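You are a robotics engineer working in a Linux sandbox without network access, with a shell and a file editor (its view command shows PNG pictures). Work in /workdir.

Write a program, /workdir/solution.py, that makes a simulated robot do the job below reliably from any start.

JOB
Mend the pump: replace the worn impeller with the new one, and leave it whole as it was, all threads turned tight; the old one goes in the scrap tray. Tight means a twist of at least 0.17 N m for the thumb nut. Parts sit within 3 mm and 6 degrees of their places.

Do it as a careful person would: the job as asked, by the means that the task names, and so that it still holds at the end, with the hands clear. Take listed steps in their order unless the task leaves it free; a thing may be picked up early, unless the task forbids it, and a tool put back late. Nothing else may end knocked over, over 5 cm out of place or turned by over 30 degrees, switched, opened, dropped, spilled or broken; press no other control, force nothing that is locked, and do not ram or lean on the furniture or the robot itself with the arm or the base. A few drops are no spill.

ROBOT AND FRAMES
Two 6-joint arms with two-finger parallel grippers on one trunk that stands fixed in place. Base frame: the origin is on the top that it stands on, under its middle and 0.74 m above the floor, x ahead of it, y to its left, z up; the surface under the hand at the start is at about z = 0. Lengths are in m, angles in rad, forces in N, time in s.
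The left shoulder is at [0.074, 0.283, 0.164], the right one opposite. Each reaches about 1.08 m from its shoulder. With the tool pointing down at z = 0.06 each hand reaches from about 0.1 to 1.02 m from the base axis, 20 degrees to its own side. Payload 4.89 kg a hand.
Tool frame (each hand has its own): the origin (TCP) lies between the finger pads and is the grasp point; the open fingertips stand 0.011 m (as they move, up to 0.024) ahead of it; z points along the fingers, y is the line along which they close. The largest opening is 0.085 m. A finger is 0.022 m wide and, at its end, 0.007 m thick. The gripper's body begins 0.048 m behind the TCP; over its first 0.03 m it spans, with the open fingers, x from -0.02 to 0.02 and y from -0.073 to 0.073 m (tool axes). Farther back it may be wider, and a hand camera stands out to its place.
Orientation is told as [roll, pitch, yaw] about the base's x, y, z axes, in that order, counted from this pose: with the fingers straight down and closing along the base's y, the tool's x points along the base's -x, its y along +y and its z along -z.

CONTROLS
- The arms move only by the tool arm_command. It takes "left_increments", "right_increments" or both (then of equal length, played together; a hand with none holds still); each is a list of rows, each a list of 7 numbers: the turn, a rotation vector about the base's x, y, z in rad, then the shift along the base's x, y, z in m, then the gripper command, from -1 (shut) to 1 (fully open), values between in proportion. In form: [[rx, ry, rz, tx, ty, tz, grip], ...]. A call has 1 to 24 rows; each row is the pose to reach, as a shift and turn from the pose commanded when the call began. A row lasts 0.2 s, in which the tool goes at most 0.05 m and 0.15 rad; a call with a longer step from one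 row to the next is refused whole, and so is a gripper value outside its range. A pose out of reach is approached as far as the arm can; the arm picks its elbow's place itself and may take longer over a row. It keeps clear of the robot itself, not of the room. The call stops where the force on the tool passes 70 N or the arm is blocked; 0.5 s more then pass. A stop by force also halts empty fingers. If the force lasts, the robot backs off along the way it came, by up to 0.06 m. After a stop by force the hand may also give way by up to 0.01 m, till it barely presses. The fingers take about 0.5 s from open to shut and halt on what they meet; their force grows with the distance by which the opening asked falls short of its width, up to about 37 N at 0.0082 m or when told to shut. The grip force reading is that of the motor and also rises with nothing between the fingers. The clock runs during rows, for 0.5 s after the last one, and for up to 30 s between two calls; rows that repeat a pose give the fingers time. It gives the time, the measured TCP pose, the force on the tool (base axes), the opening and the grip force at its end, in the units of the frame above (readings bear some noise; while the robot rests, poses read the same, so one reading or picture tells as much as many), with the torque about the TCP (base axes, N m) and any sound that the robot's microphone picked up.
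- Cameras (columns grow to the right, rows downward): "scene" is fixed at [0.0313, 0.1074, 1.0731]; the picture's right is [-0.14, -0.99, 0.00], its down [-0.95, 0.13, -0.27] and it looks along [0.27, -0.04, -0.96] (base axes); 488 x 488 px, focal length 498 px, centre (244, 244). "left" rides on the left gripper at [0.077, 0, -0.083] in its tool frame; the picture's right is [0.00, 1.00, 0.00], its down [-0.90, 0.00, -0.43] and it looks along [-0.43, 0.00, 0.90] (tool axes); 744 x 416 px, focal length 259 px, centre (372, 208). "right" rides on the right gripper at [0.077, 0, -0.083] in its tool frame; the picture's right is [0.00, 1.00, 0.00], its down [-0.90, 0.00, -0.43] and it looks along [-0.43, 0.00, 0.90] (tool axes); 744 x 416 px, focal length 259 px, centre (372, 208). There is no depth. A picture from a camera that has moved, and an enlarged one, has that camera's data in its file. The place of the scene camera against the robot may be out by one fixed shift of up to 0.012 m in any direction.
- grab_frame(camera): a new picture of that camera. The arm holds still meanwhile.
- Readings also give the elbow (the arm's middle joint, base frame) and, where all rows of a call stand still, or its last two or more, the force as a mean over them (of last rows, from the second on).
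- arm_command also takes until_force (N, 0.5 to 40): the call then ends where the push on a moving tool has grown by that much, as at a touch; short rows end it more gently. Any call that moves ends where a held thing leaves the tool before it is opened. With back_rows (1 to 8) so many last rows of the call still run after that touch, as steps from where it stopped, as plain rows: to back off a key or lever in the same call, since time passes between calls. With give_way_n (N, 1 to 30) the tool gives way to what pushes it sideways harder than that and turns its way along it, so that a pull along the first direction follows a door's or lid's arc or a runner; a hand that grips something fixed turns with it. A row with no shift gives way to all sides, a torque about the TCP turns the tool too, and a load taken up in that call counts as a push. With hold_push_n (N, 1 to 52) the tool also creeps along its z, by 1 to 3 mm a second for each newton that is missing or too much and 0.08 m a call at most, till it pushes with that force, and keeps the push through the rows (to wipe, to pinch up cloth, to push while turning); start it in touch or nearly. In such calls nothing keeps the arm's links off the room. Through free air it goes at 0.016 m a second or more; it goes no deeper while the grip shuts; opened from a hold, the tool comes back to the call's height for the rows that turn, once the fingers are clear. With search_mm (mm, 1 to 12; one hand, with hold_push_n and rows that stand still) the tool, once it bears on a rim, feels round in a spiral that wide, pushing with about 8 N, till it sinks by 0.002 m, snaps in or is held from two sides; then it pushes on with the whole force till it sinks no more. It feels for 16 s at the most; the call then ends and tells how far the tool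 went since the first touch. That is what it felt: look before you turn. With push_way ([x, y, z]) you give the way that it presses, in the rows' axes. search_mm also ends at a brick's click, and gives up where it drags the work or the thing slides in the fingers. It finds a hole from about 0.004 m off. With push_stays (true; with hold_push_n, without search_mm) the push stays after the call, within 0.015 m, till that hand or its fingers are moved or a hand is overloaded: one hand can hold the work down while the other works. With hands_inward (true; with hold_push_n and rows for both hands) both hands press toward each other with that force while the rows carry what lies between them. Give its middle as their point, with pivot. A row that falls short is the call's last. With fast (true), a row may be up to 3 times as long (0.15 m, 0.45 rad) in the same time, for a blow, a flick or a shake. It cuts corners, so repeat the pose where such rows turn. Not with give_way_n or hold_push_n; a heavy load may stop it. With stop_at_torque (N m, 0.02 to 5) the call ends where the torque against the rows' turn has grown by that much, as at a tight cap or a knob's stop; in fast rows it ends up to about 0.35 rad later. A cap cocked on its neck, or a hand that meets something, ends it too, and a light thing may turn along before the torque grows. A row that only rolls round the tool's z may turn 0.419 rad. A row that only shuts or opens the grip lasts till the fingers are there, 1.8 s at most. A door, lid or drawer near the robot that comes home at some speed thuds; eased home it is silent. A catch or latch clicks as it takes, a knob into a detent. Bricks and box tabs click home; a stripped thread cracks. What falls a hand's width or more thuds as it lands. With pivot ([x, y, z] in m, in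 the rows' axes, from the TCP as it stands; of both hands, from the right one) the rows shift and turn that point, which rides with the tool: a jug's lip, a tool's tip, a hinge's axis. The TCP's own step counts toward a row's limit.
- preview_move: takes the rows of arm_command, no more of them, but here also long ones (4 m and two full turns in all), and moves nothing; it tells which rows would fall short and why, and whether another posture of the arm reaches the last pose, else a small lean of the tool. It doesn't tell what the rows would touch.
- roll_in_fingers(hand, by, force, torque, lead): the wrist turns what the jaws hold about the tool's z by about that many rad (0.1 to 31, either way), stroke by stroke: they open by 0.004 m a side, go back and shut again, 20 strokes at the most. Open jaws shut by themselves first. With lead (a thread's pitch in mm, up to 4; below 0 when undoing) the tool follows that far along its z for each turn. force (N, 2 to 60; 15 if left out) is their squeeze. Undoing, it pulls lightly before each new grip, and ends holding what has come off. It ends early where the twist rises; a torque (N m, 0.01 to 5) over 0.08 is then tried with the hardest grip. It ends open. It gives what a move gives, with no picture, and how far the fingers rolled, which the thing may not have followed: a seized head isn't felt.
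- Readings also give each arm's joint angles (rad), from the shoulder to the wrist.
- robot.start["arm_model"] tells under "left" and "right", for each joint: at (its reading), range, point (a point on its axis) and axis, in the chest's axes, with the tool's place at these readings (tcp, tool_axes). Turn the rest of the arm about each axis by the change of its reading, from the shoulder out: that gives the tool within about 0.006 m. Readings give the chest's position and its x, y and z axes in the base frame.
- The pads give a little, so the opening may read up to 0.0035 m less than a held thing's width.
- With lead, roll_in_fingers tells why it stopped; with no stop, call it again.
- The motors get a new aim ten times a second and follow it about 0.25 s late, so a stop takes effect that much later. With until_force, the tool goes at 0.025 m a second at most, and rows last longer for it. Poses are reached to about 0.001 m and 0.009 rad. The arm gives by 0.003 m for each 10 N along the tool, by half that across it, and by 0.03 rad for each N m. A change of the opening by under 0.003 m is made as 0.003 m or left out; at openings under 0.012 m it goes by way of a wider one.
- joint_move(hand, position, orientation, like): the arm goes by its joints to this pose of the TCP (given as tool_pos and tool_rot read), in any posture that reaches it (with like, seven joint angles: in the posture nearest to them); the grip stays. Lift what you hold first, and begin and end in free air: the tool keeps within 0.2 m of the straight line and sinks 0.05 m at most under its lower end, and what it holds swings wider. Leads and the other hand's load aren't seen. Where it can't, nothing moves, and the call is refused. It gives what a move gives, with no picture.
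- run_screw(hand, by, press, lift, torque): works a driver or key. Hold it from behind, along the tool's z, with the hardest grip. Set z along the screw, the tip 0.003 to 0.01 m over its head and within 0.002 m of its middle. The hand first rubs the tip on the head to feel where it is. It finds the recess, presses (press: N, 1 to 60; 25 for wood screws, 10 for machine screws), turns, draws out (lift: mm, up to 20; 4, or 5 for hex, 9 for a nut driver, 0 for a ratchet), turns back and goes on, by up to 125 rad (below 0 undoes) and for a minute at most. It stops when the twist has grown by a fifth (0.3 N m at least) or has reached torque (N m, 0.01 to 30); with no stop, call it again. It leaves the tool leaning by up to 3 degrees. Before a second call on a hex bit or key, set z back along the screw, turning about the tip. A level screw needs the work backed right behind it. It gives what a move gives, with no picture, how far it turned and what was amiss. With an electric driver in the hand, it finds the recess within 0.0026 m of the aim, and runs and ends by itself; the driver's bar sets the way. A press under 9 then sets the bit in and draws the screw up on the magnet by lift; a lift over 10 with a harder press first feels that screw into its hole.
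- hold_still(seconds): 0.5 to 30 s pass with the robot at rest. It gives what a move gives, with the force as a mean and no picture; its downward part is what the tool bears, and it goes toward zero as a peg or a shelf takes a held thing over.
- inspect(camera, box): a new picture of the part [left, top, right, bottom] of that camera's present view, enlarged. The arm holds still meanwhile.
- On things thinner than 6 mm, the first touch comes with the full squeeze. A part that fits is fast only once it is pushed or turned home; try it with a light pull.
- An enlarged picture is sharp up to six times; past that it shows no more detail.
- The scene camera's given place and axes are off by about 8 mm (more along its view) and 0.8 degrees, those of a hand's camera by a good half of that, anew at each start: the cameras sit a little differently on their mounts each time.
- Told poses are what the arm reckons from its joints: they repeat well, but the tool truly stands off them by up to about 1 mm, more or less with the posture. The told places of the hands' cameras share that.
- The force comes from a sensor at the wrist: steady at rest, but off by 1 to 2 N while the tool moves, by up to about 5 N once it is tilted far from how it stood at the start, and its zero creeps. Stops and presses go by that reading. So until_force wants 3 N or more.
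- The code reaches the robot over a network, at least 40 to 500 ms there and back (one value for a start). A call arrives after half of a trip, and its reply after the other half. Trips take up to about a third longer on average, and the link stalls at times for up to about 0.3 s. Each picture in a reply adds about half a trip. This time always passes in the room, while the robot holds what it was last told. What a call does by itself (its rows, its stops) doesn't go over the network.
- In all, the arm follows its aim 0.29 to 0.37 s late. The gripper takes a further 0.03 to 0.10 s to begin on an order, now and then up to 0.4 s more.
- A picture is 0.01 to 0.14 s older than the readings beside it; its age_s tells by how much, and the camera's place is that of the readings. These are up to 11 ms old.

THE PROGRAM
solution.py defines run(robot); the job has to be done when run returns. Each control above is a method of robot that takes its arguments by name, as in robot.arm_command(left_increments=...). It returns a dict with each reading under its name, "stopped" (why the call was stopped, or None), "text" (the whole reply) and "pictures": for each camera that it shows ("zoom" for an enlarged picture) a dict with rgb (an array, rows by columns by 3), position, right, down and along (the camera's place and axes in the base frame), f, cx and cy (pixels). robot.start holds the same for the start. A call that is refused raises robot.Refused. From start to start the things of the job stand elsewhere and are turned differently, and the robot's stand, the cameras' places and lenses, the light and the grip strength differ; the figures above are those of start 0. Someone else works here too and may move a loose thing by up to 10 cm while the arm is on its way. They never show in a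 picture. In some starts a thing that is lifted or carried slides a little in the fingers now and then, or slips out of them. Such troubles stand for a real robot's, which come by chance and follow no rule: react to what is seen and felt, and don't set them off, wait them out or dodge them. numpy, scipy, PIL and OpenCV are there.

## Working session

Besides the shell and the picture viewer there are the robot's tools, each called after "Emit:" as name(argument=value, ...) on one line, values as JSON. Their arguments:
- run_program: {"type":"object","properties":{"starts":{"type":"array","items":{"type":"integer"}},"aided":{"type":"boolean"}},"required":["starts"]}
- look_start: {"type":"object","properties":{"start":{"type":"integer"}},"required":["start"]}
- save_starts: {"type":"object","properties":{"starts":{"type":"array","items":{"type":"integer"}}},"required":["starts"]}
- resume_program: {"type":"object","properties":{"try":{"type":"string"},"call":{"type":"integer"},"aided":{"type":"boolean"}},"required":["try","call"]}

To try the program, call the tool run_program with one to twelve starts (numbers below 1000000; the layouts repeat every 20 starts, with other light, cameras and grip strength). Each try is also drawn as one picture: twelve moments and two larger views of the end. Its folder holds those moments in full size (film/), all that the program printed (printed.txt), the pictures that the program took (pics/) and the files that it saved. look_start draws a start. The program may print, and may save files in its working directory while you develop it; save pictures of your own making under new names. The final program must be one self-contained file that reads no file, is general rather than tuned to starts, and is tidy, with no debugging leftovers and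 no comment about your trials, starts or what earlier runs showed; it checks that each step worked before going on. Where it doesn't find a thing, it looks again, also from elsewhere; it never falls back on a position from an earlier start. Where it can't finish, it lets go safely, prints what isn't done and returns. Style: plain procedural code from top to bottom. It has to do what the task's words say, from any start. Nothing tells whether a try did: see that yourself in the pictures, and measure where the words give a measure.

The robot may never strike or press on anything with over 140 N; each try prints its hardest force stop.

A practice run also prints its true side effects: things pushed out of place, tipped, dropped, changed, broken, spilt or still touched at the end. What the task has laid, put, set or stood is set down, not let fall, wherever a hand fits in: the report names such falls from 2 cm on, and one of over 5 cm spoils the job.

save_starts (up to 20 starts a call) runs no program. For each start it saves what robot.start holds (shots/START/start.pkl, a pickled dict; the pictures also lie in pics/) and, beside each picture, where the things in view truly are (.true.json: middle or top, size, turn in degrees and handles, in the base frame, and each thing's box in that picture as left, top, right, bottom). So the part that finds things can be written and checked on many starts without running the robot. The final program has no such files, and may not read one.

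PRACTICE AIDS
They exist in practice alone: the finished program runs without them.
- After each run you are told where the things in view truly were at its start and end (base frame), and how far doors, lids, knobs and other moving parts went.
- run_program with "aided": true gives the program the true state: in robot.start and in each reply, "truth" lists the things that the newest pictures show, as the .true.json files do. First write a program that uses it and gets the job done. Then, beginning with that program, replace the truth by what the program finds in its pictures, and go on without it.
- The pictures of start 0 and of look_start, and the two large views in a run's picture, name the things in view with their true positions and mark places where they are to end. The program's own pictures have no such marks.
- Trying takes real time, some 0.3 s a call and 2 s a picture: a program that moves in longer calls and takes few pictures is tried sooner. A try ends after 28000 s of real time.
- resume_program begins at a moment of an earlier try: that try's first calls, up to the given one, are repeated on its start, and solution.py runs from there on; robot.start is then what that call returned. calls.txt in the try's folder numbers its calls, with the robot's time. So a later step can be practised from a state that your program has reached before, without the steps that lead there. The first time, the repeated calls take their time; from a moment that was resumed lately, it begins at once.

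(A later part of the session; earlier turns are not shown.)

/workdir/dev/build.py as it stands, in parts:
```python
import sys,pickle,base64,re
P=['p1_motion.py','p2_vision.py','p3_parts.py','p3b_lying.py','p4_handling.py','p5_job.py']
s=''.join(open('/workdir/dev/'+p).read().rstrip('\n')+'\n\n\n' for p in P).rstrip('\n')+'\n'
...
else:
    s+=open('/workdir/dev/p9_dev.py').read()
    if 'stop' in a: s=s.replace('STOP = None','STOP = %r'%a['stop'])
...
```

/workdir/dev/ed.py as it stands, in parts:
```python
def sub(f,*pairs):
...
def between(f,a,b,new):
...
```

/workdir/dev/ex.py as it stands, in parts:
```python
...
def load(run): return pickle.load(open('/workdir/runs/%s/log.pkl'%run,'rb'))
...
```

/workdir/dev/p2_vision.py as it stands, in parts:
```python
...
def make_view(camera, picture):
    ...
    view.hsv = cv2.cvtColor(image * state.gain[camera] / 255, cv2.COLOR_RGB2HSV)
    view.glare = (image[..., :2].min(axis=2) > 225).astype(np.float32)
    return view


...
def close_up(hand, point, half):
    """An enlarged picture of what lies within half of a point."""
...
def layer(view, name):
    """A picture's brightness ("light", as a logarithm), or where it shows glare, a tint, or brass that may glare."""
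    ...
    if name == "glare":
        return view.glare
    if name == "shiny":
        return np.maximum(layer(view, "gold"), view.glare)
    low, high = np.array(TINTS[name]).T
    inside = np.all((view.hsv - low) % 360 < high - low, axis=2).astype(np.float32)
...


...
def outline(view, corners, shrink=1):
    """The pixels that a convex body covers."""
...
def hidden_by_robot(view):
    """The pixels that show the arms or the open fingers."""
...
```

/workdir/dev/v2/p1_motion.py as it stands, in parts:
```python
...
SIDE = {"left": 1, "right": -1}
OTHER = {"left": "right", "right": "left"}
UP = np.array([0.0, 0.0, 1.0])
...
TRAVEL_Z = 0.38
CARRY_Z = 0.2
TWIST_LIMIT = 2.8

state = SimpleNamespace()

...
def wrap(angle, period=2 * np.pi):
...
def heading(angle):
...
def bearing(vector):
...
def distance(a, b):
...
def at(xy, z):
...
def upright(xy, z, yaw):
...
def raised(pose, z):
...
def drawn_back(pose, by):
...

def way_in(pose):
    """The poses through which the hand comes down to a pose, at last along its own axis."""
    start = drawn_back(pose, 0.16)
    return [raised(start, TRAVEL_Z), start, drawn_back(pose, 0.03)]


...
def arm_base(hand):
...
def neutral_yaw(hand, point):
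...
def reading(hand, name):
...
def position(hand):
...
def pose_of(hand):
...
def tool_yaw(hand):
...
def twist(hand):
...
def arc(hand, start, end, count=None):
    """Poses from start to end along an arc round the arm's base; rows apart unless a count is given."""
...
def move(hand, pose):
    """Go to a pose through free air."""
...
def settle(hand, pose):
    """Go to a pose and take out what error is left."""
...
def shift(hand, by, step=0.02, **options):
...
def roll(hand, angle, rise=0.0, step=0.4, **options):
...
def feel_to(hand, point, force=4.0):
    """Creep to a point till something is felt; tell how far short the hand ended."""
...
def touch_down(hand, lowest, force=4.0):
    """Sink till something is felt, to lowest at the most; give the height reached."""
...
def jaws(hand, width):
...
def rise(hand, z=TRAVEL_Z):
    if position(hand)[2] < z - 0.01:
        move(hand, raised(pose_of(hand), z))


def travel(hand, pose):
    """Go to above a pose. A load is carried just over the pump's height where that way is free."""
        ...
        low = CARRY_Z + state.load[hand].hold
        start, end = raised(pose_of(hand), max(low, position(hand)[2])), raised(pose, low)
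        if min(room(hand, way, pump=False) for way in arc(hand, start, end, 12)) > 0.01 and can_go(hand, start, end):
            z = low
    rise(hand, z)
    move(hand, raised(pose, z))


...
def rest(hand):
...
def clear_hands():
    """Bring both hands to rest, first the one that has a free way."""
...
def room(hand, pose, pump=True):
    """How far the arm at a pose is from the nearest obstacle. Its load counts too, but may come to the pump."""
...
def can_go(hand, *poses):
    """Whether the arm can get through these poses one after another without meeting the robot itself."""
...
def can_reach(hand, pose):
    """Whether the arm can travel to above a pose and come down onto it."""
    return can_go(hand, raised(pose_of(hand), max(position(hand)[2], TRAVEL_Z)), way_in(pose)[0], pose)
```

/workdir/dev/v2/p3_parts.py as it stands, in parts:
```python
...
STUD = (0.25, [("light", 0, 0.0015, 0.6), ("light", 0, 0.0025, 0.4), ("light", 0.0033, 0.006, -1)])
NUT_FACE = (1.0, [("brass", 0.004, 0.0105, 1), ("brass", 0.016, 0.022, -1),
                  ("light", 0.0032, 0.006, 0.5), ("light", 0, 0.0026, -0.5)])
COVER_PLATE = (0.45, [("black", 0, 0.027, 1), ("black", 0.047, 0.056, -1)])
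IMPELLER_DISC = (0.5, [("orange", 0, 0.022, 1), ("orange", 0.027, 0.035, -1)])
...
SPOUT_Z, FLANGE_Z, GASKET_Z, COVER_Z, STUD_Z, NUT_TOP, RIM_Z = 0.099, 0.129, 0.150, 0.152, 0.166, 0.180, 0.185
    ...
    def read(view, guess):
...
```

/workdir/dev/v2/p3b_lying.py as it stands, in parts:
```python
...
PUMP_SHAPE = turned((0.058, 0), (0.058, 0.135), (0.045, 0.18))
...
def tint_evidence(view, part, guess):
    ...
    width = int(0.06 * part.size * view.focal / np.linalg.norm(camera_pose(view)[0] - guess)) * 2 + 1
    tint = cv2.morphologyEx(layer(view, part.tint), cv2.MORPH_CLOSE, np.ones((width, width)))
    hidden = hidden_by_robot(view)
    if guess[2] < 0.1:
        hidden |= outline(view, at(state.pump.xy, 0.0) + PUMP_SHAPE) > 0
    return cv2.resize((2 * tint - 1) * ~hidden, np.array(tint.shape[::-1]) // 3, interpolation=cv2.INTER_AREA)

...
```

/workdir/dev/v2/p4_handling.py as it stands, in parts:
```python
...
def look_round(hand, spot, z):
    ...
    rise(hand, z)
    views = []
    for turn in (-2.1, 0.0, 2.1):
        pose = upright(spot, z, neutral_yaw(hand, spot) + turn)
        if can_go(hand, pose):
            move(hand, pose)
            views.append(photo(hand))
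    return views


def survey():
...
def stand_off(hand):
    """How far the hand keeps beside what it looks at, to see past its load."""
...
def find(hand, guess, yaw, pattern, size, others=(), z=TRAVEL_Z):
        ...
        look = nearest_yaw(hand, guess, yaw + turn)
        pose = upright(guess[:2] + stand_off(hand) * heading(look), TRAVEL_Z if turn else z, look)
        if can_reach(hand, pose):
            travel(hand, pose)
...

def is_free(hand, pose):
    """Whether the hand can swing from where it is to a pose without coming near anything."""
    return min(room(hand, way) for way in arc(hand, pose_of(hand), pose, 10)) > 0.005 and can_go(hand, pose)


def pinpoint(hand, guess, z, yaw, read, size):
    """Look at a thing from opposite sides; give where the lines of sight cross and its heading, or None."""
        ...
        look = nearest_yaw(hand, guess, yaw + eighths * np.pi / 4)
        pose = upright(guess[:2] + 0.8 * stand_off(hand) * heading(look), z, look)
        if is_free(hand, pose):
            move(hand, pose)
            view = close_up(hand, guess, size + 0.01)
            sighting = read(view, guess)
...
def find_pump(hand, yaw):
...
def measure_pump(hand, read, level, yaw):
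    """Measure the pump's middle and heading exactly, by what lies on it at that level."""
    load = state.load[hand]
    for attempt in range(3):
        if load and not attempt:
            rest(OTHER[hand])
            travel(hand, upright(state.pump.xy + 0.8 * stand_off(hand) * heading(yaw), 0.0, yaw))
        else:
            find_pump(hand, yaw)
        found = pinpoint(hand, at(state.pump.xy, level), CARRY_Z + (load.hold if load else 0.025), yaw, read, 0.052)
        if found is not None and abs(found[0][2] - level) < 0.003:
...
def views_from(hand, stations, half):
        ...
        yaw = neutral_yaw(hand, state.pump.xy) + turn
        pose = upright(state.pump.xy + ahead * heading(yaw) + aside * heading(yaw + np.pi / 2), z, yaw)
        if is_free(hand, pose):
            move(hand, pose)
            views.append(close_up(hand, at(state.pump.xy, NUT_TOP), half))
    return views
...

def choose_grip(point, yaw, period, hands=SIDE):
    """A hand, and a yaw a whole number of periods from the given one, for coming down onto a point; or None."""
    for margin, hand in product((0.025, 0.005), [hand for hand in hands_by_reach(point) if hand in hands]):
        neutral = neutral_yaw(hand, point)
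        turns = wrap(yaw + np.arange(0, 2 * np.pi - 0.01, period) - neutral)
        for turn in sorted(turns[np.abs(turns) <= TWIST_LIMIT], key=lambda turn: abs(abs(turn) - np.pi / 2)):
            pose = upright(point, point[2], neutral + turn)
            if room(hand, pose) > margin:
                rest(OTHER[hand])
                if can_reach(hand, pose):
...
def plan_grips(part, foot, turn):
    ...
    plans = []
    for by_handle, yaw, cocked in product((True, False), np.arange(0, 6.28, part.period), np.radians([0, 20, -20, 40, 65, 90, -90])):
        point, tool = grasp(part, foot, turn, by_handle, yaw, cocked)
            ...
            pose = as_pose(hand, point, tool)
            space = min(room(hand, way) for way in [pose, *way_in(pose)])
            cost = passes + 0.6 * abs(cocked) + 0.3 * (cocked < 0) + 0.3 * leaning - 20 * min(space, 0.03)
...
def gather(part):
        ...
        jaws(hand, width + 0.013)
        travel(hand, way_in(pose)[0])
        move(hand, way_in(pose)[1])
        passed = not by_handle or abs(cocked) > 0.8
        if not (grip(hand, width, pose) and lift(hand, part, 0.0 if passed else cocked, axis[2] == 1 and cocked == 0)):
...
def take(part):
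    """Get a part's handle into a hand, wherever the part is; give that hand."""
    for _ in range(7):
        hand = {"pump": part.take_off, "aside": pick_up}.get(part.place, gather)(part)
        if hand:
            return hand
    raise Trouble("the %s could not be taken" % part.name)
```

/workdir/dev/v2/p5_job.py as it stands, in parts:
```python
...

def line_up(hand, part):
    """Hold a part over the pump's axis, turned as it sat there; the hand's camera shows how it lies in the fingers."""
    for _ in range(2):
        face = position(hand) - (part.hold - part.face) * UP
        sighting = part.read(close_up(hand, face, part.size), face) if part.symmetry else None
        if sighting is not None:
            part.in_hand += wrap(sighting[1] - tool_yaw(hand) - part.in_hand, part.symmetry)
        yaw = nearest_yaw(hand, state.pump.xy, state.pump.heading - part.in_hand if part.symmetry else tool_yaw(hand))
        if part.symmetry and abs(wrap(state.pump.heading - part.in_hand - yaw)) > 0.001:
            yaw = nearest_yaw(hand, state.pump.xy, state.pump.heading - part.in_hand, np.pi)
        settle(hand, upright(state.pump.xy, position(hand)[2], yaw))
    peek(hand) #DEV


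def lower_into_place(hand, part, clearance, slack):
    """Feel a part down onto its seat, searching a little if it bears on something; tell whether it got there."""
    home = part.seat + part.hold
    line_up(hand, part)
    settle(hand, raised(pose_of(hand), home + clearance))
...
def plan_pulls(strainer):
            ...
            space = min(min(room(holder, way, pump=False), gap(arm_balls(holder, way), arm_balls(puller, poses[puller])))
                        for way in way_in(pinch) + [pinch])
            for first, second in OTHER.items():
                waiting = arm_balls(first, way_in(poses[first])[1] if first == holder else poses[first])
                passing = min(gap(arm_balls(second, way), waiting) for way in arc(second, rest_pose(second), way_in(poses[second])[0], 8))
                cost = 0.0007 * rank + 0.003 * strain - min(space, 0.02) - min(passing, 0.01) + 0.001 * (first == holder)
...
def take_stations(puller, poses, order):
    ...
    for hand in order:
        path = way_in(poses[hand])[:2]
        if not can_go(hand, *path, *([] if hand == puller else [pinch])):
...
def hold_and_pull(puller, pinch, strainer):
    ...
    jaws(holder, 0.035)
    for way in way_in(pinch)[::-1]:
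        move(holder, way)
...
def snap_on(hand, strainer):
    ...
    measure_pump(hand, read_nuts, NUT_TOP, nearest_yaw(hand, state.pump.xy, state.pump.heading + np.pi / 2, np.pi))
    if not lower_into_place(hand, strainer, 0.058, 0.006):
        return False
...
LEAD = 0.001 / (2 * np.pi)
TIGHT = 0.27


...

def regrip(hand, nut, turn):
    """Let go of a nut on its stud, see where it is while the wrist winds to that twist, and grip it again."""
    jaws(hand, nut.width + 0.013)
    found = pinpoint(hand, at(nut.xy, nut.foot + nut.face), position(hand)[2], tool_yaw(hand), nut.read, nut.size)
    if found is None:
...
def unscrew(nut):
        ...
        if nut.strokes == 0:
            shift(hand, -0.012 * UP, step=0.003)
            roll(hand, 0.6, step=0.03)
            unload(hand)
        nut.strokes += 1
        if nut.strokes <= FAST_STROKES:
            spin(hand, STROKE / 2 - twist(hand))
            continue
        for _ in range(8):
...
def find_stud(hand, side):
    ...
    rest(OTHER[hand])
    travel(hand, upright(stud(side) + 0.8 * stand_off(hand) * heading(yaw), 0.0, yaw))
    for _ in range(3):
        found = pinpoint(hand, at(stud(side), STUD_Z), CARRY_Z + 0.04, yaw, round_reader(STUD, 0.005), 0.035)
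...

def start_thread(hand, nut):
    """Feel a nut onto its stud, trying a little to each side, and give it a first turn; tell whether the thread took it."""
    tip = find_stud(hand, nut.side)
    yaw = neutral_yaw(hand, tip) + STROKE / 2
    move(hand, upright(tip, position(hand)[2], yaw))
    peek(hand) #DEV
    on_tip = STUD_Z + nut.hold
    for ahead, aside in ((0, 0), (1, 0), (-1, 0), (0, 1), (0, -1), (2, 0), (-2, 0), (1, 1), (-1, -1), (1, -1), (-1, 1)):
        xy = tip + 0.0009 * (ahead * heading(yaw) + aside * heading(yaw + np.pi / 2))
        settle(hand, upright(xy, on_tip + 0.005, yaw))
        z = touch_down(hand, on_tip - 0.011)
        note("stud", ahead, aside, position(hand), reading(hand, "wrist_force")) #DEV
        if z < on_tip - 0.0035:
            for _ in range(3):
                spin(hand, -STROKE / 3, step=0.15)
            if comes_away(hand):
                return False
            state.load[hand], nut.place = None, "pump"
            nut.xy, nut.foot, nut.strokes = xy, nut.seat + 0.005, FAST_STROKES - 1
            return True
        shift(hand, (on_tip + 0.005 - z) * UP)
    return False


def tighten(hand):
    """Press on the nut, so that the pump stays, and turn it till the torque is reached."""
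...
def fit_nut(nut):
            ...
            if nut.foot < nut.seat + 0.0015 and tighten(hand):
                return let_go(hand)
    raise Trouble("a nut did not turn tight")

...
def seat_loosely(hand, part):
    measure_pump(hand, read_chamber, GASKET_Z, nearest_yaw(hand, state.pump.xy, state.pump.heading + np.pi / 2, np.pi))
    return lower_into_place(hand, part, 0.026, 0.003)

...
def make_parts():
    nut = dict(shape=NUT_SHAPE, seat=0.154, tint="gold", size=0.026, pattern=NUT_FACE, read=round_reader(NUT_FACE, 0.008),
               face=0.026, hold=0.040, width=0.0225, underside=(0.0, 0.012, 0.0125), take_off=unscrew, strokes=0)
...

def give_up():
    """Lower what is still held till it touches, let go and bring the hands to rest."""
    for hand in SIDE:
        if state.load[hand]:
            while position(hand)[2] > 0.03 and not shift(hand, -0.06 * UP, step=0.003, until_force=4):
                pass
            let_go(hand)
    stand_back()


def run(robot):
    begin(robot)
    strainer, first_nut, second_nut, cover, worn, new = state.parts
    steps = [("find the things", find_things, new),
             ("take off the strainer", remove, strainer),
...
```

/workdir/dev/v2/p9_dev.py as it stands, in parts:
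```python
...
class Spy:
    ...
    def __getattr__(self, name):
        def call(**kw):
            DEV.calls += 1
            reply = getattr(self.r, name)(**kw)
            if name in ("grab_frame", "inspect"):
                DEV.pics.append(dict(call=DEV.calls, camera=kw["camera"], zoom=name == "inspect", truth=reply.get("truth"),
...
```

```bash
cd /workdir/dev; python3 - <<'E'
import pickle
s=pickle.load(open('/workdir/shots/0/start.pkl','rb'))
for h in ('left','right'):
    m=s['arm_model'][h]; print([j['range'] for j in m['joints']] if 'joints' in m else m)
E
python3 - <<'E'
from ed import *
sub('p1_motion.py',
'''def way_in(pose):
    """The poses through which the hand comes down to a pose, at last along its own axis."""
    start = drawn_back(pose, 0.16)
    return [raised(start, TRAVEL_Z), start, drawn_back(pose, 0.03)]
''','''def aloft(hand, pose, z):
    """The pose at height z over a pose, drawn in towards the arm's base where the arm is too short for that."""
    wrist = drawn_back(raised(pose, z), 0.242)[0] - at(arm_base(hand), 0.164)
    excess = np.hypot(*wrist[:2]) - np.hypot(np.sqrt(0.8 ** 2 - wrist[2] ** 2) + 0.0997, 0.1333)
    return at(pose[0][:2] - max(excess, 0.0) * heading(bearing(wrist)), z), pose[1], pose[2]


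def way_in(hand, pose):
    """The poses through which the hand comes down to a pose, at last along its own axis."""
    start = drawn_back(pose, 0.16)
    return [aloft(hand, start, TRAVEL_Z), start, drawn_back(pose, 0.03)]
''',
'''        move(hand, raised(pose_of(hand), z))
''','''        move(hand, aloft(hand, pose_of(hand), z))
''',
'''        start, end = raised(pose_of(hand), max(low, position(hand)[2])), raised(pose, low)
''','''        start, end = aloft(hand, pose_of(hand), max(low, position(hand)[2])), aloft(hand, pose, low)
''',
'''    move(hand, raised(pose, z))
''','''    move(hand, aloft(hand, pose, z))
''',
'''    return can_go(hand, raised(pose_of(hand), max(position(hand)[2], TRAVEL_Z)), way_in(pose)[0], pose)
''','''    return can_go(hand, aloft(hand, pose_of(hand), max(position(hand)[2], TRAVEL_Z)), way_in(hand, pose)[0], pose)


def is_free(hand, pose):
    """Whether the hand can swing from where it is to a pose without coming near anything."""
    return min(room(hand, way) for way in arc(hand, pose_of(hand), pose, 10)) > 0.005 and can_go(hand, pose)


def approach(hand, pose):
    """Bring the hand to a pose, by a free swing if it is near and else from above; tell whether it could."""
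    if room(hand, pose) < 0.005:
        return False
    if distance(position(hand), pose[0]) > 0.25 or position(hand)[2] < pose[0][2] - 0.02 or not is_free(hand, pose):
        if not can_reach(hand, pose):
            return False
        travel(hand, pose)
    move(hand, pose)
    return True
''',
'TWIST_LIMIT = 2.8\n','TWIST_LIMIT = 2.8\nPATIENCE = 5000\n')
sub('p2_vision.py',
'''    view.glare = (image[..., :2].min(axis=2) > 225).astype(np.float32)
''','''    level = image[..., :2].min(axis=2)
    view.glare = (level > 0.88 * np.percentile(level, 99.98)) & (view.hsv[..., 2] > 0.7)
''',
'''        return view.glare
    if name == "shiny":
        return np.maximum(layer(view, "gold"), view.glare)
''','''        return view.glare * (1 - layer(view, "mat"))
    if name == "shiny":
        return np.maximum(layer(view, "gold"), layer(view, "glare"))
''')
sub('p3_parts.py',
'''NUT_FACE = (1.0, [("brass", 0.004, 0.0105, 1), ("brass", 0.016, 0.022, -1),
                  ("light", 0.0032, 0.006, 0.5), ("light", 0, 0.0026, -0.5)])
''','''NUT_FACE = (0.92, [("shiny", 0.004, 0.0105, 1), ("brass", 0.016, 0.022, -1), ("glare", 0, 0.002, -0.5),
                   ("light", 0.0032, 0.006, 0.5), ("light", 0, 0.0026, -0.5)])
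''')
sub('p3b_lying.py',
'''    tint = cv2.morphologyEx(layer(view, part.tint), cv2.MORPH_CLOSE, np.ones((width, width)))
    hidden = hidden_by_robot(view)
    if guess[2] < 0.1:
        hidden |= outline(view, at(state.pump.xy, 0.0) + PUMP_SHAPE) > 0
''','''    tint, hidden = layer(view, part.tint), hidden_by_robot(view)
    if guess[2] < 0.1:
        hidden |= outline(view, at(state.pump.xy, 0.0) + PUMP_SHAPE) > 0
    else:
        tint *= 1 - layer(view, "white")
    tint = cv2.morphologyEx(tint, cv2.MORPH_CLOSE, np.ones((width, width)))
''')
sub('p4_handling.py',
'''        pose = upright(spot, z, neutral_yaw(hand, spot) + turn)
        if can_go''','''        pose = aloft(hand, upright(spot, z, neutral_yaw(hand, spot) + turn), z)
        if can_go''',
'''        pose = upright(guess[:2] + stand_off(hand) * heading(look), TRAVEL_Z if turn else z, look)
''','''        pose = aloft(hand, upright(guess[:2] + stand_off(hand) * heading(look), 0.0, look), TRAVEL_Z if turn else z)
''',
'''def is_free(hand, pose):
    """Whether the hand can swing from where it is to a pose without coming near anything."""
    return min(room(hand, way) for way in arc(hand, pose_of(hand), pose, 10)) > 0.005 and can_go(hand, pose)


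''','',
'''        pose = upright(guess[:2] + 0.8 * stand_off(hand) * heading(look), z, look)
        if is_free(hand, pose):
            move(hand, pose)
''','''        if approach(hand, upright(guess[:2] + 0.8 * stand_off(hand) * heading(look), z, look)):
''',
'''    load = state.load[hand]
    for attempt in range(3):
        if load and not attempt:
            rest(OTHER[hand])
            travel(hand, upright(state.pump.xy + 0.8 * stand_off(hand) * heading(yaw), 0.0, yaw))
        else:
            find_pump(hand, yaw)
''','''    load = state.load[hand]
    rest(OTHER[hand])
    for attempt in range(3):
        if attempt or not load:
            find_pump(hand, yaw)
''',
'''        pose = upright(state.pump.xy + ahead * heading(yaw) + aside * heading(yaw + np.pi / 2), z, yaw)
        if is_free(hand, pose):
            move(hand, pose)
''','''        if approach(hand, upright(state.pump.xy + ahead * heading(yaw) + aside * heading(yaw + np.pi / 2), z, yaw)):
''',
'''        views = []
        for pose in poses:
            if not (views and is_free(hand, pose)):
                if not can_reach(hand, pose):
                    continue
                travel(hand, pose)
            move(hand, pose)
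            views.append(close_up(hand, guess, part.size + 0.025))
''','''        views = [close_up(hand, guess, part.size + 0.025) for pose in poses if approach(hand, pose)]
''',
'''def choose_grip(point, yaw, period, hands=SIDE):
    """A hand, and a yaw a whole number of periods from the given one, for coming down onto a point; or None."""
''','''def choose_grip(point, yaw, period, hands=SIDE):
    """A hand, and a yaw a whole number of periods from the given one, for coming down onto a point; or None.

    Grips are preferred with which the wrist can go on to turn the given yaw into the pump's heading."""
''',
'''        for turn in sorted(turns[np.abs(turns) <= TWIST_LIMIT], key=lambda turn: abs(abs(turn) - np.pi / 2)):
            pose = upright(point, point[2], neutral + turn)
            if room(hand, pose) > margin:
''','''        later = wrap(neutral + turns - yaw + state.pump.heading - neutral_yaw(hand, state.pump.xy))
        for turn in turns[np.argsort(np.abs(np.abs(turns) - np.pi / 2) + 2 * (np.abs(later) > 2.4))]:
            pose = upright(point, point[2], neutral + turn)
            if abs(turn) <= TWIST_LIMIT and room(hand, pose) > margin:
''',
'np.radians([0, 20, -20, 40, 65, 90, -90])','np.radians([0, 20, -20, 33, 45, 65, 90, -90])',
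'[pose, *way_in(pose)]','[pose, *way_in(hand, pose)]',
'''        travel(hand, way_in(pose)[0])
        move(hand, way_in(pose)[1])
''','''        travel(hand, way_in(hand, pose)[0])
        move(hand, way_in(hand, pose)[1])
''',
'''    for _ in range(7):
        hand = {''','''    for _ in range(7):
        if state.reply["time_s"] > PATIENCE:
            break
        hand = {''')
sub('p5_job.py',
'for way in way_in(pinch) + [pinch]','for way in way_in(holder, pinch) + [pinch]',
'way_in(poses[first])[1]','way_in(first, poses[first])[1]',
'way_in(poses[second])[0]','way_in(second, poses[second])[0]',
'way_in(poses[hand])[:2]','way_in(hand, poses[hand])[:2]',
'way_in(pinch)[::-1]','way_in(holder, pinch)[::-1]',
'tint="gold"','tint="shiny"',
'lower_into_place(hand, part, 0.026, 0.003)','lower_into_place(hand, part, 0.032, 0.003)',
'lower_into_place(hand, strainer, 0.058, 0.006)','lower_into_place(hand, strainer, 0.064, 0.006)',
'''def regrip(hand, nut, turn):
    """Let go of a nut on its stud, see where it is while the wrist winds to that twist, and grip it again."""
    jaws(hand, nut.width + 0.013)
''','''def release(hand, nut):
    """Open the jaws round a nut on its stud. Fingers that have slid down on it first come up clear of the cover's knob."""
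    sunk = nut.foot + nut.hold - position(hand)[2]
    if sunk > 0.0012:
        jaws(hand, nut.width + 0.004)
        shift(hand, sunk * UP)
    jaws(hand, nut.width + 0.013)


def regrip(hand, nut, turn):
    """Let go of a nut on its stud, see where it is while the wrist winds to that twist, and grip it again."""
    release(hand, nut)
''',
'''            shift(hand, -0.012 * UP, step=0.003)
            roll(hand, 0.6, step=0.03)
            unload(hand)
        nut.strokes += 1
        if nut.strokes <= FAST_STROKES:
            spin(hand, STROKE / 2 - twist(hand))
''','''            shift(hand, -PRESS * UP, step=0.003)
            roll(hand, 0.6, step=0.03)
            unload(hand)
            regrip(hand, nut, 0.6 - STROKE / 2)
        nut.strokes += 1
        if nut.strokes <= FAST_STROKES:
            spin(hand, STROKE / 2 - twist(hand))
''',
'''    shift(hand, -0.012 * UP, step=0.003)
    torques''','''    shift(hand, -PRESS * UP, step=0.003)
    torques''',
'TIGHT = 0.27\n','PRESS = 0.01\nTIGHT = 0.27\n',
'''    travel(hand, upright(stud(side) + 0.8 * stand_off(hand) * heading(yaw), 0.0, yaw))
''','',
'''                return let_go(hand)
''','''                release(hand, nut)
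                return let_go(hand)
''')
between('p5_job.py','def start_thread','def tighten','''def start_thread(hand, nut):
    """Feel a nut onto its stud and give it a first turn, trying a little to each side; tell whether the thread took it."""
    tip = find_stud(hand, nut.side)
    yaw, above, lowest = neutral_yaw(hand, tip) + STROKE / 2, STUD_Z + nut.hold + 0.016, nut.seat + nut.hold
    for ahead, aside in ((0, 0), (1, 0), (-1, 0), (0, 1), (0, -1)):
        xy = tip + 0.0011 * (ahead * heading(yaw) + aside * heading(yaw + np.pi / 2))
        move(hand, upright(xy, position(hand)[2], yaw))
        peek(hand) #DEV
        settle(hand, upright(xy, above, yaw))
        if touch_down(hand, lowest) > lowest + 0.001:
            note("stud", ahead, aside, position(hand), reading(hand, "wrist_force")) #DEV
            for _ in range(3):
                spin(hand, -STROKE / 3, step=0.15)
            if not comes_away(hand):
                state.load[hand], nut.place = None, "pump"
                nut.xy, nut.foot, nut.strokes = xy, nut.seat + 0.005, FAST_STROKES - 1
                return True
        feel_to(hand, at(xy, above), 10)
    return False


''')
between('p5_job.py','def line_up','def lower_into_place','''def line_up(hand, part):
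    """Hold a part over the pump's axis, turned as it sat there or else by half a turn; tell whether the arm can do that.

    The hand's camera shows how the part lies in the fingers."""
    face = position(hand) - (part.hold - part.face) * UP
    sighting = part.read(close_up(hand, face, part.size), face) if part.symmetry else None
    if sighting is not None:
        part.in_hand += wrap(sighting[1] - tool_yaw(hand) - part.in_hand, part.symmetry)
    yaw, neutral = state.pump.heading - part.in_hand if part.symmetry else tool_yaw(hand), neutral_yaw(hand, state.pump.xy)
    for turn in wrap(np.array([yaw, yaw + np.pi]) - neutral):
        pose = upright(state.pump.xy, position(hand)[2], neutral + turn)
        if abs(turn) <= TWIST_LIMIT and approach(hand, pose):
            settle(hand, pose)
            return True
    return False


''')
sub('p5_job.py','''    line_up(hand, part)
    settle(''','''    if not (line_up(hand, part) and line_up(hand, part)):
        return False
    peek(hand) #DEV
    settle(''')
between('p5_job.py','def give_up','def run(','''def give_up():
    """Stand back; if that fails, lower what is still held till it touches, and let go there."""
    try:
        stand_back()
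    except (Trouble, state.robot.Refused):
        for hand in [hand for hand in SIDE if state.load[hand]]:
            for _ in range(8):
                if feel_to(hand, position(hand) - 0.06 * UP) > 0.003:
                    break
            let_go(hand)
        clear_hands()


''')
sub('p9_dev.py','''            DEV.calls += 1
''','''            DEV.calls += 1
            if __import__("time").time() - DEV.t0 > 5400: print("Not done: dev cap"); raise SystemExit
''')
E
python3 build.py; python3 -m pyflakes ../solution.py 2>&1 | head; grep -n "way_in(" p*.py | grep -v "way_in(h\|way_in(f\|way_in(s"
```

```text
{'at': [-0.1042, -0.0014, 0.00017, 1.57743, 1.57586, 1.57027, -0.10385], 'range': [[-2.96706, 2.96706], [-1.65806, 1.95477], [0.0, 0.0], [0.03491, 2.86234], [-1.15192, 4.76475], [-2.96706, 2.96706], [-3.05433, 3.05433]], 'point': [[0.06, 0.42, 0.0], [0.0744, 0.2827, 0.0], [0.0744, 0.2827, 0.0], [0.0601, 0.413, 0.425], [0.45, 0.4538, 0.423], [0.4632, 0.3274, 0.423], [0.5626, 0.3378, 0.323]], 'axis': [[0.0, 0.0, -1.0], [-0.104, 0.9946, 0.0], [0.0, 0.0, 0.0], [-0.104, 0.9946, 0.0], [0.104, -0.9946, 0.0], [0.9946, 0.104, 0.0], [0.0, 0.0004, 1.0]], 'slides': [False, False, False, False, False, False, False], 'tcp': [0.5627, 0.3377, 0.181], 'tool_axes': [[-1.0, -0.0004, 0.0], [-0.0004, 1.0, -0.0004], [0.0, -0.0004, -1.0]]}
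{'at': [0.29444, 0.1309, 0.0, 1.43012, 1.55998, 1.57062, 0.29444], 'range': [[-2.96706, 2.96706], [-1.65806, 1.95477], [0.0, 0.0], [0.03491, 2.86234], [-1.15192, 4.76475], [-2.96706, 2.96706], [-3.05433, 3.05433]], 'point': [[0.06, -0.42, 0.0], [0.02, -0.2879, 0.0], [0.02, -0.2879, 0.0], [0.1111, -0.3972, 0.4214], [0.4862, -0.2835, 0.4253], [0.4493, -0.1619, 0.4253], [0.5449, -0.1329, 0.3252]], 'axis': [[0.0, 0.0, 1.0], [-0.2902, 0.957, 0.0], [0.0, 0.0, 0.0], [-0.2902, 0.957, 0.0], [0.2902, -0.957, 0.0], [-0.957, -0.2902, 0.001], [-0.001, -0.0002, -1.0]], 'slides': [False, False, False, False, False, False, False], 'tcp': [0.5448, -0.133, 0.1831], 'tool_axes': [[-1.0, 0.0001, 0.001], [0.0001, 1.0, -0.0002], [-0.001, -0.0002, -1.0]]}
1862 lines
python3.13: No module named pyflakes
```

Emit:
run_program(starts=[0,2,3,4,10,19,5,9,12,14,17,18], aided=true)

```text
start 0: the program ran to its end; ended at 1450 s after 948 calls; force stops 0; side effects: cp worn was dropped, not set down; picture: runs/026_start0/film.png
truly, at the start (base frame, m): roof cooler pump middle [0.213, 0.062, 0.083], turned -113.0 degrees; new impeller middle [0.296, 0.264, 0.021], turned -8.0 degrees; pump cover middle [0.207, 0.064, 0.159], turned -113.0 degrees; thumb nut middle [0.221, 0.098, 0.167], turned -113.0 degrees; thumb nut middle [0.194, 0.031, 0.167], turned -113.0 degrees; pump strainer middle [0.207, 0.064, 0.167], turned -113.0 degrees; scrap top [0.257, -0.187, 0.004], turned -104.0 degrees; pump leaflet middle [0.577, 0.187, 0.133], turned -91.0 degrees
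truly, at the end (base frame, m): roof cooler pump middle [0.215, 0.063, 0.083], turned -111.0 degrees; pump cover middle [0.501, -0.28, 0.009], turned -111.0 degrees; thumb nut middle [0.421, -0.18, 0.013], turned -94.0 degrees; thumb nut middle [0.382, -0.06, 0.013], turned -94.0 degrees; pump strainer middle [0.38, 0.16, 0.036], turned -113.0 degrees; worn impeller middle [0.273, -0.168, 0.016], turned -155.0 degrees; scrap top [0.257, -0.187, 0.004], turned -104.0 degrees; scrap tray middle [0.257, -0.187, 0.011], turned -104.0 degrees; teapot crown middle [0.1, -0.19, 0.018], turned -84.0 degrees
Trouble: a nut did not come off.
Trouble: the left hand fell short of [ 0.216 -0.245  0.38 ].
Trouble: there is no room for the worn impeller.
Trouble: there is no room for the worn impeller.
Trouble: there is no room for the worn impeller.
Trouble: there is no room for the worn impeller.
Not done: put the worn impeller in the scrap tray; fit the new impeller; put the cover back; tighten the second nut; tighten the first nut; snap the strainer on; clear the hands.
The hands could not be cleared:

start 2: the program ran to its end; ended at 1569 s after 1252 calls; force stops 0; side effects: none; picture: runs/026_start2/film.png
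truly, at the start (base frame, m): roof cooler pump middle [0.148, 0.085, 0.083], turned -124.0 degrees; new impeller middle [0.268, 0.343, 0.021], turned 88.0 degrees; pump cover middle [0.142, 0.089, 0.159], turned -124.0 degrees; thumb nut middle [0.163, 0.119, 0.167], turned -124.0 degrees; thumb nut middle [0.122, 0.059, 0.167], turned -124.0 degrees; pump strainer middle [0.142, 0.089, 0.167], turned -124.0 degrees; scrap top [0.348, -0.221, 0.004], turned -89.0 degrees; pump leaflet middle [0.559, 0.145, 0.133], turned -85.0 degrees; scrap tray middle [0.348, -0.221, 0.011], turned -89.0 degrees
truly, at the end (base frame, m): roof cooler pump middle [0.149, 0.085, 0.083], turned -124.0 degrees; new impeller middle [0.144, 0.089, 0.149], turned -13.0 degrees; pump cover middle [0.144, 0.089, 0.159], turned -123.0 degrees; thumb nut middle [0.164, 0.119, 0.167], turned -18.0 degrees; thumb nut middle [0.124, 0.059, 0.167], turned -52.0 degrees; pump strainer middle [0.144, 0.089, 0.167], turned -124.0 degrees; worn impeller middle [0.351, -0.235, 0.016], turned 90.0 degrees; scrap top [0.348, -0.221, 0.004], turned -89.0 degrees
The pump is mended.
END 1252 1568.6 1928

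start 3: the program ran to its end; ended at 2490 s after 1629 calls; force stops 0; side effects: none; picture: runs/026_start3/film.png
truly, at the start (base frame, m): roof cooler pump middle [0.578, -0.114, 0.083], turned 170.0 degrees; new impeller middle [0.567, -0.377, 0.021], turned -67.0 degrees; pump cover middle [0.579, -0.107, 0.159], turned 170.0 degrees; thumb nut middle [0.614, -0.113, 0.167], turned 170.0 degrees; thumb nut middle [0.543, -0.101, 0.167], turned 170.0 degrees; pump strainer middle [0.579, -0.107, 0.167], turned 170.0 degrees; scrap top [0.513, 0.175, 0.004], turned 110.0 degrees; scrap tray middle [0.513, 0.175, 0.011], turned 110.0 degrees; pump leaflet middle [0.305, -0.125, 0.133], turned 92.0 degrees; teapot crown middle [0.75, 0.19, 0.018], turned 96.0 degrees
truly, at the end (base frame, m): roof cooler pump middle [0.578, -0.114, 0.083], turned 172.0 degrees; new impeller middle [0.578, -0.108, 0.149], turned -168.0 degrees; pump cover middle [0.38, -0.553, 0.009], turned -180.0 degrees; thumb nut middle [0.34, 0.241, 0.013], turned -154.0 degrees; thumb nut middle [0.721, -0.26, 0.013], turned -163.0 degrees; pump strainer middle [0.701, 0.061, 0.036], turned 170.0 degrees; worn impeller middle [0.512, 0.172, 0.016], turned -89.0 degrees; scrap top [0.513, 0.175, 0.004], turned 110.0 degrees
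Trouble: the cover was not found.
Trouble: the cover was not found.
Trouble: the cover was not found.
Trouble: the cover was not found.
Trouble: the cover was not found.
Not done: put the cover back; tighten the second nut; tighten the first nut; snap the strainer on; clear the hands.
END 1629 2490.1 2304

start 4: the program ran to its end; ended at 1735 s after 1258 calls; force stops 0; side effects: none; picture: runs/026_start4/film.png
truly, at the start (base frame, m): roof cooler pump middle [0.204, 0.083, 0.083], turned -88.0 degrees; new impeller middle [0.276, 0.347, 0.021], turned 109.0 degrees; pump cover middle [0.197, 0.083, 0.159], turned -88.0 degrees; thumb nut middle [0.196, 0.119, 0.167], turned -88.0 degrees; thumb nut middle [0.198, 0.047, 0.167], turned -88.0 degrees; pump strainer middle [0.197, 0.083, 0.167], turned -88.0 degrees; scrap top [0.31, -0.196, 0.004], turned -94.0 degrees; pump leaflet middle [0.564, 0.049, 0.133], turned -89.0 degrees; scrap tray middle [0.31, -0.196, 0.011], turned -94.0 degrees
truly, at the end (base frame, m): roof cooler pump middle [0.204, 0.084, 0.083], turned -88.0 degrees; new impeller middle [0.198, 0.083, 0.149], turned 104.0 degrees; pump cover middle [0.197, 0.083, 0.159], turned -89.0 degrees; thumb nut middle [0.196, 0.119, 0.167], turned -131.0 degrees; thumb nut middle [0.199, 0.047, 0.167], turned -8.0 degrees; pump strainer middle [0.198, 0.083, 0.167], turned -88.0 degrees; worn impeller middle [0.312, -0.214, 0.016], turned -60.0 degrees; scrap top [0.31, -0.196, 0.004], turned -94.0 degrees
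The pump is mended.
END 1258 1734.8 2056

start 10: the program ran to its end; ended at 1565 s after 1274 calls; force stops 0; side effects: none; picture: runs/026_start10/film.png
truly, at the start (base frame, m): roof cooler pump middle [0.202, 0.043, 0.083], turned -154.0 degrees; new impeller middle [0.184, 0.305, 0.021], turned -68.0 degrees; pump cover middle [0.199, 0.048, 0.159], turned -154.0 degrees; thumb nut middle [0.232, 0.064, 0.167], turned -154.0 degrees; thumb nut middle [0.167, 0.033, 0.167], turned -154.0 degrees; pump strainer middle [0.199, 0.048, 0.167], turned -154.0 degrees; scrap top [0.298, -0.201, 0.004], turned -119.0 degrees; pump leaflet middle [0.559, 0.104, 0.133], turned -87.0 degrees; scrap tray middle [0.298, -0.201, 0.011], turned -119.0 degrees
truly, at the end (base frame, m): roof cooler pump middle [0.202, 0.043, 0.083], turned -156.0 degrees; new impeller middle [0.199, 0.049, 0.149], turned 92.0 degrees; pump cover middle [0.199, 0.049, 0.159], turned -157.0 degrees; thumb nut middle [0.232, 0.063, 0.167], turned -77.0 degrees; thumb nut middle [0.166, 0.034, 0.167], turned -39.0 degrees; pump strainer middle [0.199, 0.049, 0.167], turned -156.0 degrees; worn impeller middle [0.298, -0.203, 0.016], turned -151.0 degrees; scrap top [0.298, -0.201, 0.004], turned -119.0 degrees
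The pump is mended.
END 1274 1564.5 1875

start 19: the program ran to its end; ended at 2041 s after 1495 calls; force stops 0; side effects: none; picture: runs/026_start19/film.png
truly, at the start (base frame, m): roof cooler pump middle [0.288, 0.074, 0.083], turned -98.0 degrees; new impeller middle [0.18, 0.206, 0.017], turned -151.0 degrees; pump cover middle [0.282, 0.075, 0.159], turned -98.0 degrees; thumb nut middle [0.287, 0.111, 0.167], turned -98.0 degrees; thumb nut middle [0.277, 0.039, 0.167], turned -98.0 degrees; pump strainer middle [0.282, 0.075, 0.167], turned -98.0 degrees; scrap top [0.37, -0.198, 0.004], turned -75.0 degrees; pump leaflet middle [0.578, 0.061, 0.133], turned -91.0 degrees; scrap tray middle [0.37, -0.198, 0.011], turned -75.0 degrees
truly, at the end (base frame, m): roof cooler pump middle [0.289, 0.075, 0.083], turned -99.0 degrees; new impeller middle [0.283, 0.076, 0.149], turned 83.0 degrees; pump cover middle [0.282, 0.076, 0.159], turned -98.0 degrees; thumb nut middle [0.288, 0.112, 0.167], turned 66.0 degrees; thumb nut middle [0.277, 0.04, 0.167], turned 35.0 degrees; pump strainer middle [0.282, 0.076, 0.167], turned -99.0 degrees; worn impeller middle [0.375, -0.217, 0.016], turned -67.0 degrees; scrap top [0.37, -0.198, 0.004], turned -75.0 degrees
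Trouble: the nut slipped out of the fingers.
The pump is mended.
END 1495 2040.7 2289

start 5: the program ran to its end; ended at 1406 s after 1212 calls; force stops 0; side effects: none; picture: runs/026_start5/film.png
truly, at the start (base frame, m): roof cooler pump middle [0.34, 0.043, 0.083], turned -67.0 degrees; new impeller middle [0.328, 0.219, 0.021], turned 6.0 degrees; pump cover middle [0.334, 0.041, 0.159], turned -67.0 degrees; thumb nut middle [0.348, 0.008, 0.167], turned -67.0 degrees; pump strainer middle [0.334, 0.041, 0.167], turned -67.0 degrees; scrap top [0.306, -0.23, 0.004], turned -108.0 degrees; pump leaflet middle [0.555, 0.109, 0.133], turned -83.0 degrees; scrap tray middle [0.306, -0.23, 0.011], turned -108.0 degrees; spares board middle [0.292, 0.344, 0.01], turned -83.0 degrees
truly, at the end (base frame, m): roof cooler pump middle [0.34, 0.043, 0.083], turned -68.0 degrees; new impeller middle [0.334, 0.04, 0.149], turned -163.0 degrees; pump cover middle [0.334, 0.04, 0.159], turned -68.0 degrees; thumb nut middle [0.32, 0.074, 0.167], turned -52.0 degrees; thumb nut middle [0.347, 0.007, 0.167], turned -13.0 degrees; pump strainer middle [0.334, 0.04, 0.167], turned -68.0 degrees; worn impeller middle [0.304, -0.22, 0.016], turned -90.0 degrees; scrap top [0.306, -0.23, 0.004], turned -108.0 degrees
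The pump is mended.
END 1212 1405.7 1752

start 9: the program ran to its end; ended at 1595 s after 1245 calls; force stops 0; side effects: none; picture: runs/026_start9/film.png
truly, at the start (base frame, m): roof cooler pump middle [0.654, -0.066, 0.083], turned 140.0 degrees; new impeller middle [0.633, -0.328, 0.021], turned -134.0 degrees; pump cover middle [0.658, -0.061, 0.159], turned 140.0 degrees; thumb nut middle [0.686, -0.085, 0.167], turned 140.0 degrees; thumb nut middle [0.631, -0.038, 0.167], turned 140.0 degrees; pump strainer middle [0.658, -0.061, 0.167], turned 140.0 degrees; scrap top [0.505, 0.17, 0.004], turned 56.0 degrees; pump leaflet middle [0.284, -0.028, 0.133], turned 90.0 degrees; scrap tray middle [0.505, 0.17, 0.011], turned 56.0 degrees; spares board middle [0.548, -0.388, 0.01], turned 85.0 degrees
truly, at the end (base frame, m): roof cooler pump middle [0.652, -0.066, 0.083], turned 142.0 degrees; new impeller middle [0.656, -0.061, 0.149], turned 118.0 degrees; pump cover middle [0.656, -0.062, 0.159], turned 142.0 degrees; thumb nut middle [0.684, -0.083, 0.167], turned 117.0 degrees; thumb nut middle [0.627, -0.039, 0.167], turned 92.0 degrees; pump strainer middle [0.656, -0.061, 0.167], turned 142.0 degrees; worn impeller middle [0.51, 0.183, 0.016], turned -84.0 degrees; scrap top [0.505, 0.17, 0.004], turned 56.0 degrees
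Trouble: the nut slipped out of the fingers.
The pump is mended.
END 1245 1595.1 1914

start 12: the program ran to its end; ended at 1984 s after 1215 calls; force stops 0; side effects: none; picture: runs/026_start12/film.png
truly, at the start (base frame, m): roof cooler pump middle [0.182, 0.009, 0.083], turned -72.0 degrees; new impeller middle [0.249, 0.192, 0.019], turned -95.0 degrees; pump cover middle [0.176, 0.007, 0.159], turned -72.0 degrees; thumb nut middle [0.165, 0.041, 0.167], turned -72.0 degrees; thumb nut middle [0.188, -0.027, 0.167], turned -72.0 degrees; pump strainer middle [0.176, 0.007, 0.167], turned -72.0 degrees; scrap top [0.33, -0.212, 0.004], turned -69.0 degrees; pump leaflet middle [0.56, 0.079, 0.133], turned -95.0 degrees; scrap tray middle [0.33, -0.212, 0.011], turned -69.0 degrees
truly, at the end (base frame, m): roof cooler pump middle [0.182, 0.008, 0.083], turned -72.0 degrees; new impeller middle [0.176, 0.006, 0.149], turned 84.0 degrees; pump cover middle [0.175, 0.006, 0.159], turned -72.0 degrees; thumb nut middle [0.165, 0.041, 0.167], turned 111.0 degrees; thumb nut middle [0.187, -0.028, 0.167], turned 65.0 degrees; pump strainer middle [0.176, 0.006, 0.167], turned -72.0 degrees; worn impeller middle [0.324, -0.2, 0.016], turned -90.0 degrees; scrap top [0.33, -0.212, 0.004], turned -69.0 degrees
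The pump is mended.
END 1215 1983.6 2169

start 14: the program ran to its end; ended at 1525 s after 1182 calls; force stops 0; side effects: none; picture: runs/026_start14/film.png
truly, at the start (base frame, m): roof cooler pump middle [0.256, 0.079, 0.083], turned -111.0 degrees; new impeller middle [0.293, 0.282, 0.021], turned 4.0 degrees; pump cover middle [0.25, 0.081, 0.159], turned -111.0 degrees; thumb nut middle [0.263, 0.114, 0.167], turned -111.0 degrees; pump strainer middle [0.25, 0.081, 0.167], turned -111.0 degrees; scrap top [0.271, -0.113, 0.004], turned -96.0 degrees; pump leaflet middle [0.57, 0.086, 0.133], turned -94.0 degrees; spares board middle [0.278, 0.394, 0.01], turned -82.0 degrees
truly, at the end (base frame, m): roof cooler pump middle [0.256, 0.079, 0.083], turned -112.0 degrees; new impeller middle [0.25, 0.082, 0.149], turned -163.0 degrees; pump cover middle [0.249, 0.081, 0.159], turned -112.0 degrees; thumb nut middle [0.263, 0.115, 0.167], turned -28.0 degrees; thumb nut middle [0.236, 0.048, 0.167], turned 36.0 degrees; pump strainer middle [0.25, 0.081, 0.167], turned -112.0 degrees
The pump is mended.
END 1182 1524.8 1862

start 17: the program ran to its end; ended at 1493 s after 1265 calls; force stops 0; side effects: none; picture: runs/026_start17/film.png
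truly, at the start (base frame, m): roof cooler pump middle [0.187, 0.037, 0.083], turned -66.0 degrees; new impeller middle [0.173, 0.269, 0.021], turned -158.0 degrees; pump cover middle [0.182, 0.035, 0.159], turned -66.0 degrees; pump strainer middle [0.182, 0.035, 0.167], turned -66.0 degrees; scrap top [0.264, -0.194, 0.004], turned -109.0 degrees; pump leaflet middle [0.573, 0.023, 0.133], turned -93.0 degrees; scrap tray middle [0.264, -0.194, 0.011], turned -109.0 degrees
truly, at the end (base frame, m): roof cooler pump middle [0.188, 0.036, 0.083], turned -66.0 degrees; new impeller middle [0.183, 0.034, 0.149], turned -55.0 degrees; pump cover middle [0.183, 0.034, 0.159], turned -66.0 degrees; thumb nut middle [0.168, 0.067, 0.167], turned 19.0 degrees; thumb nut middle [0.197, 0.001, 0.167], turned 64.0 degrees; pump strainer middle [0.183, 0.034, 0.167], turned -66.0 degrees; worn impeller middle [0.266, -0.191, 0.016], turned -120.0 degrees; scrap top [0.264, -0.194, 0.004], turned -109.0 degrees
The pump is mended.
END 1265 1493.4 1826

start 18: the program ran to its end; ended at 1681 s after 1312 calls; force stops 0; side effects: none; picture: runs/026_start18/film.png
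truly, at the start (base frame, m): roof cooler pump middle [0.188, 0.087, 0.083], turned -112.0 degrees; new impeller middle [0.249, 0.298, 0.021], turned -157.0 degrees; pump cover middle [0.182, 0.089, 0.159], turned -112.0 degrees; pump strainer middle [0.182, 0.089, 0.167], turned -112.0 degrees; scrap top [0.343, -0.169, 0.004], turned -101.0 degrees; pump leaflet middle [0.564, 0.123, 0.133], turned -92.0 degrees; scrap tray middle [0.343, -0.169, 0.011], turned -101.0 degrees
truly, at the end (base frame, m): roof cooler pump middle [0.187, 0.086, 0.083], turned -111.0 degrees; new impeller middle [0.182, 0.088, 0.149], turned -8.0 degrees; pump cover middle [0.181, 0.089, 0.159], turned -111.0 degrees; thumb nut middle [0.194, 0.122, 0.167], turned -57.0 degrees; thumb nut middle [0.168, 0.055, 0.167], turned -58.0 degrees; pump strainer middle [0.181, 0.089, 0.167], turned -111.0 degrees; worn impeller middle [0.339, -0.165, 0.016], turned -60.0 degrees; scrap top [0.343, -0.169, 0.004], turned -101.0 degrees
The pump is mended.
END 1312 1680.9 2110
```

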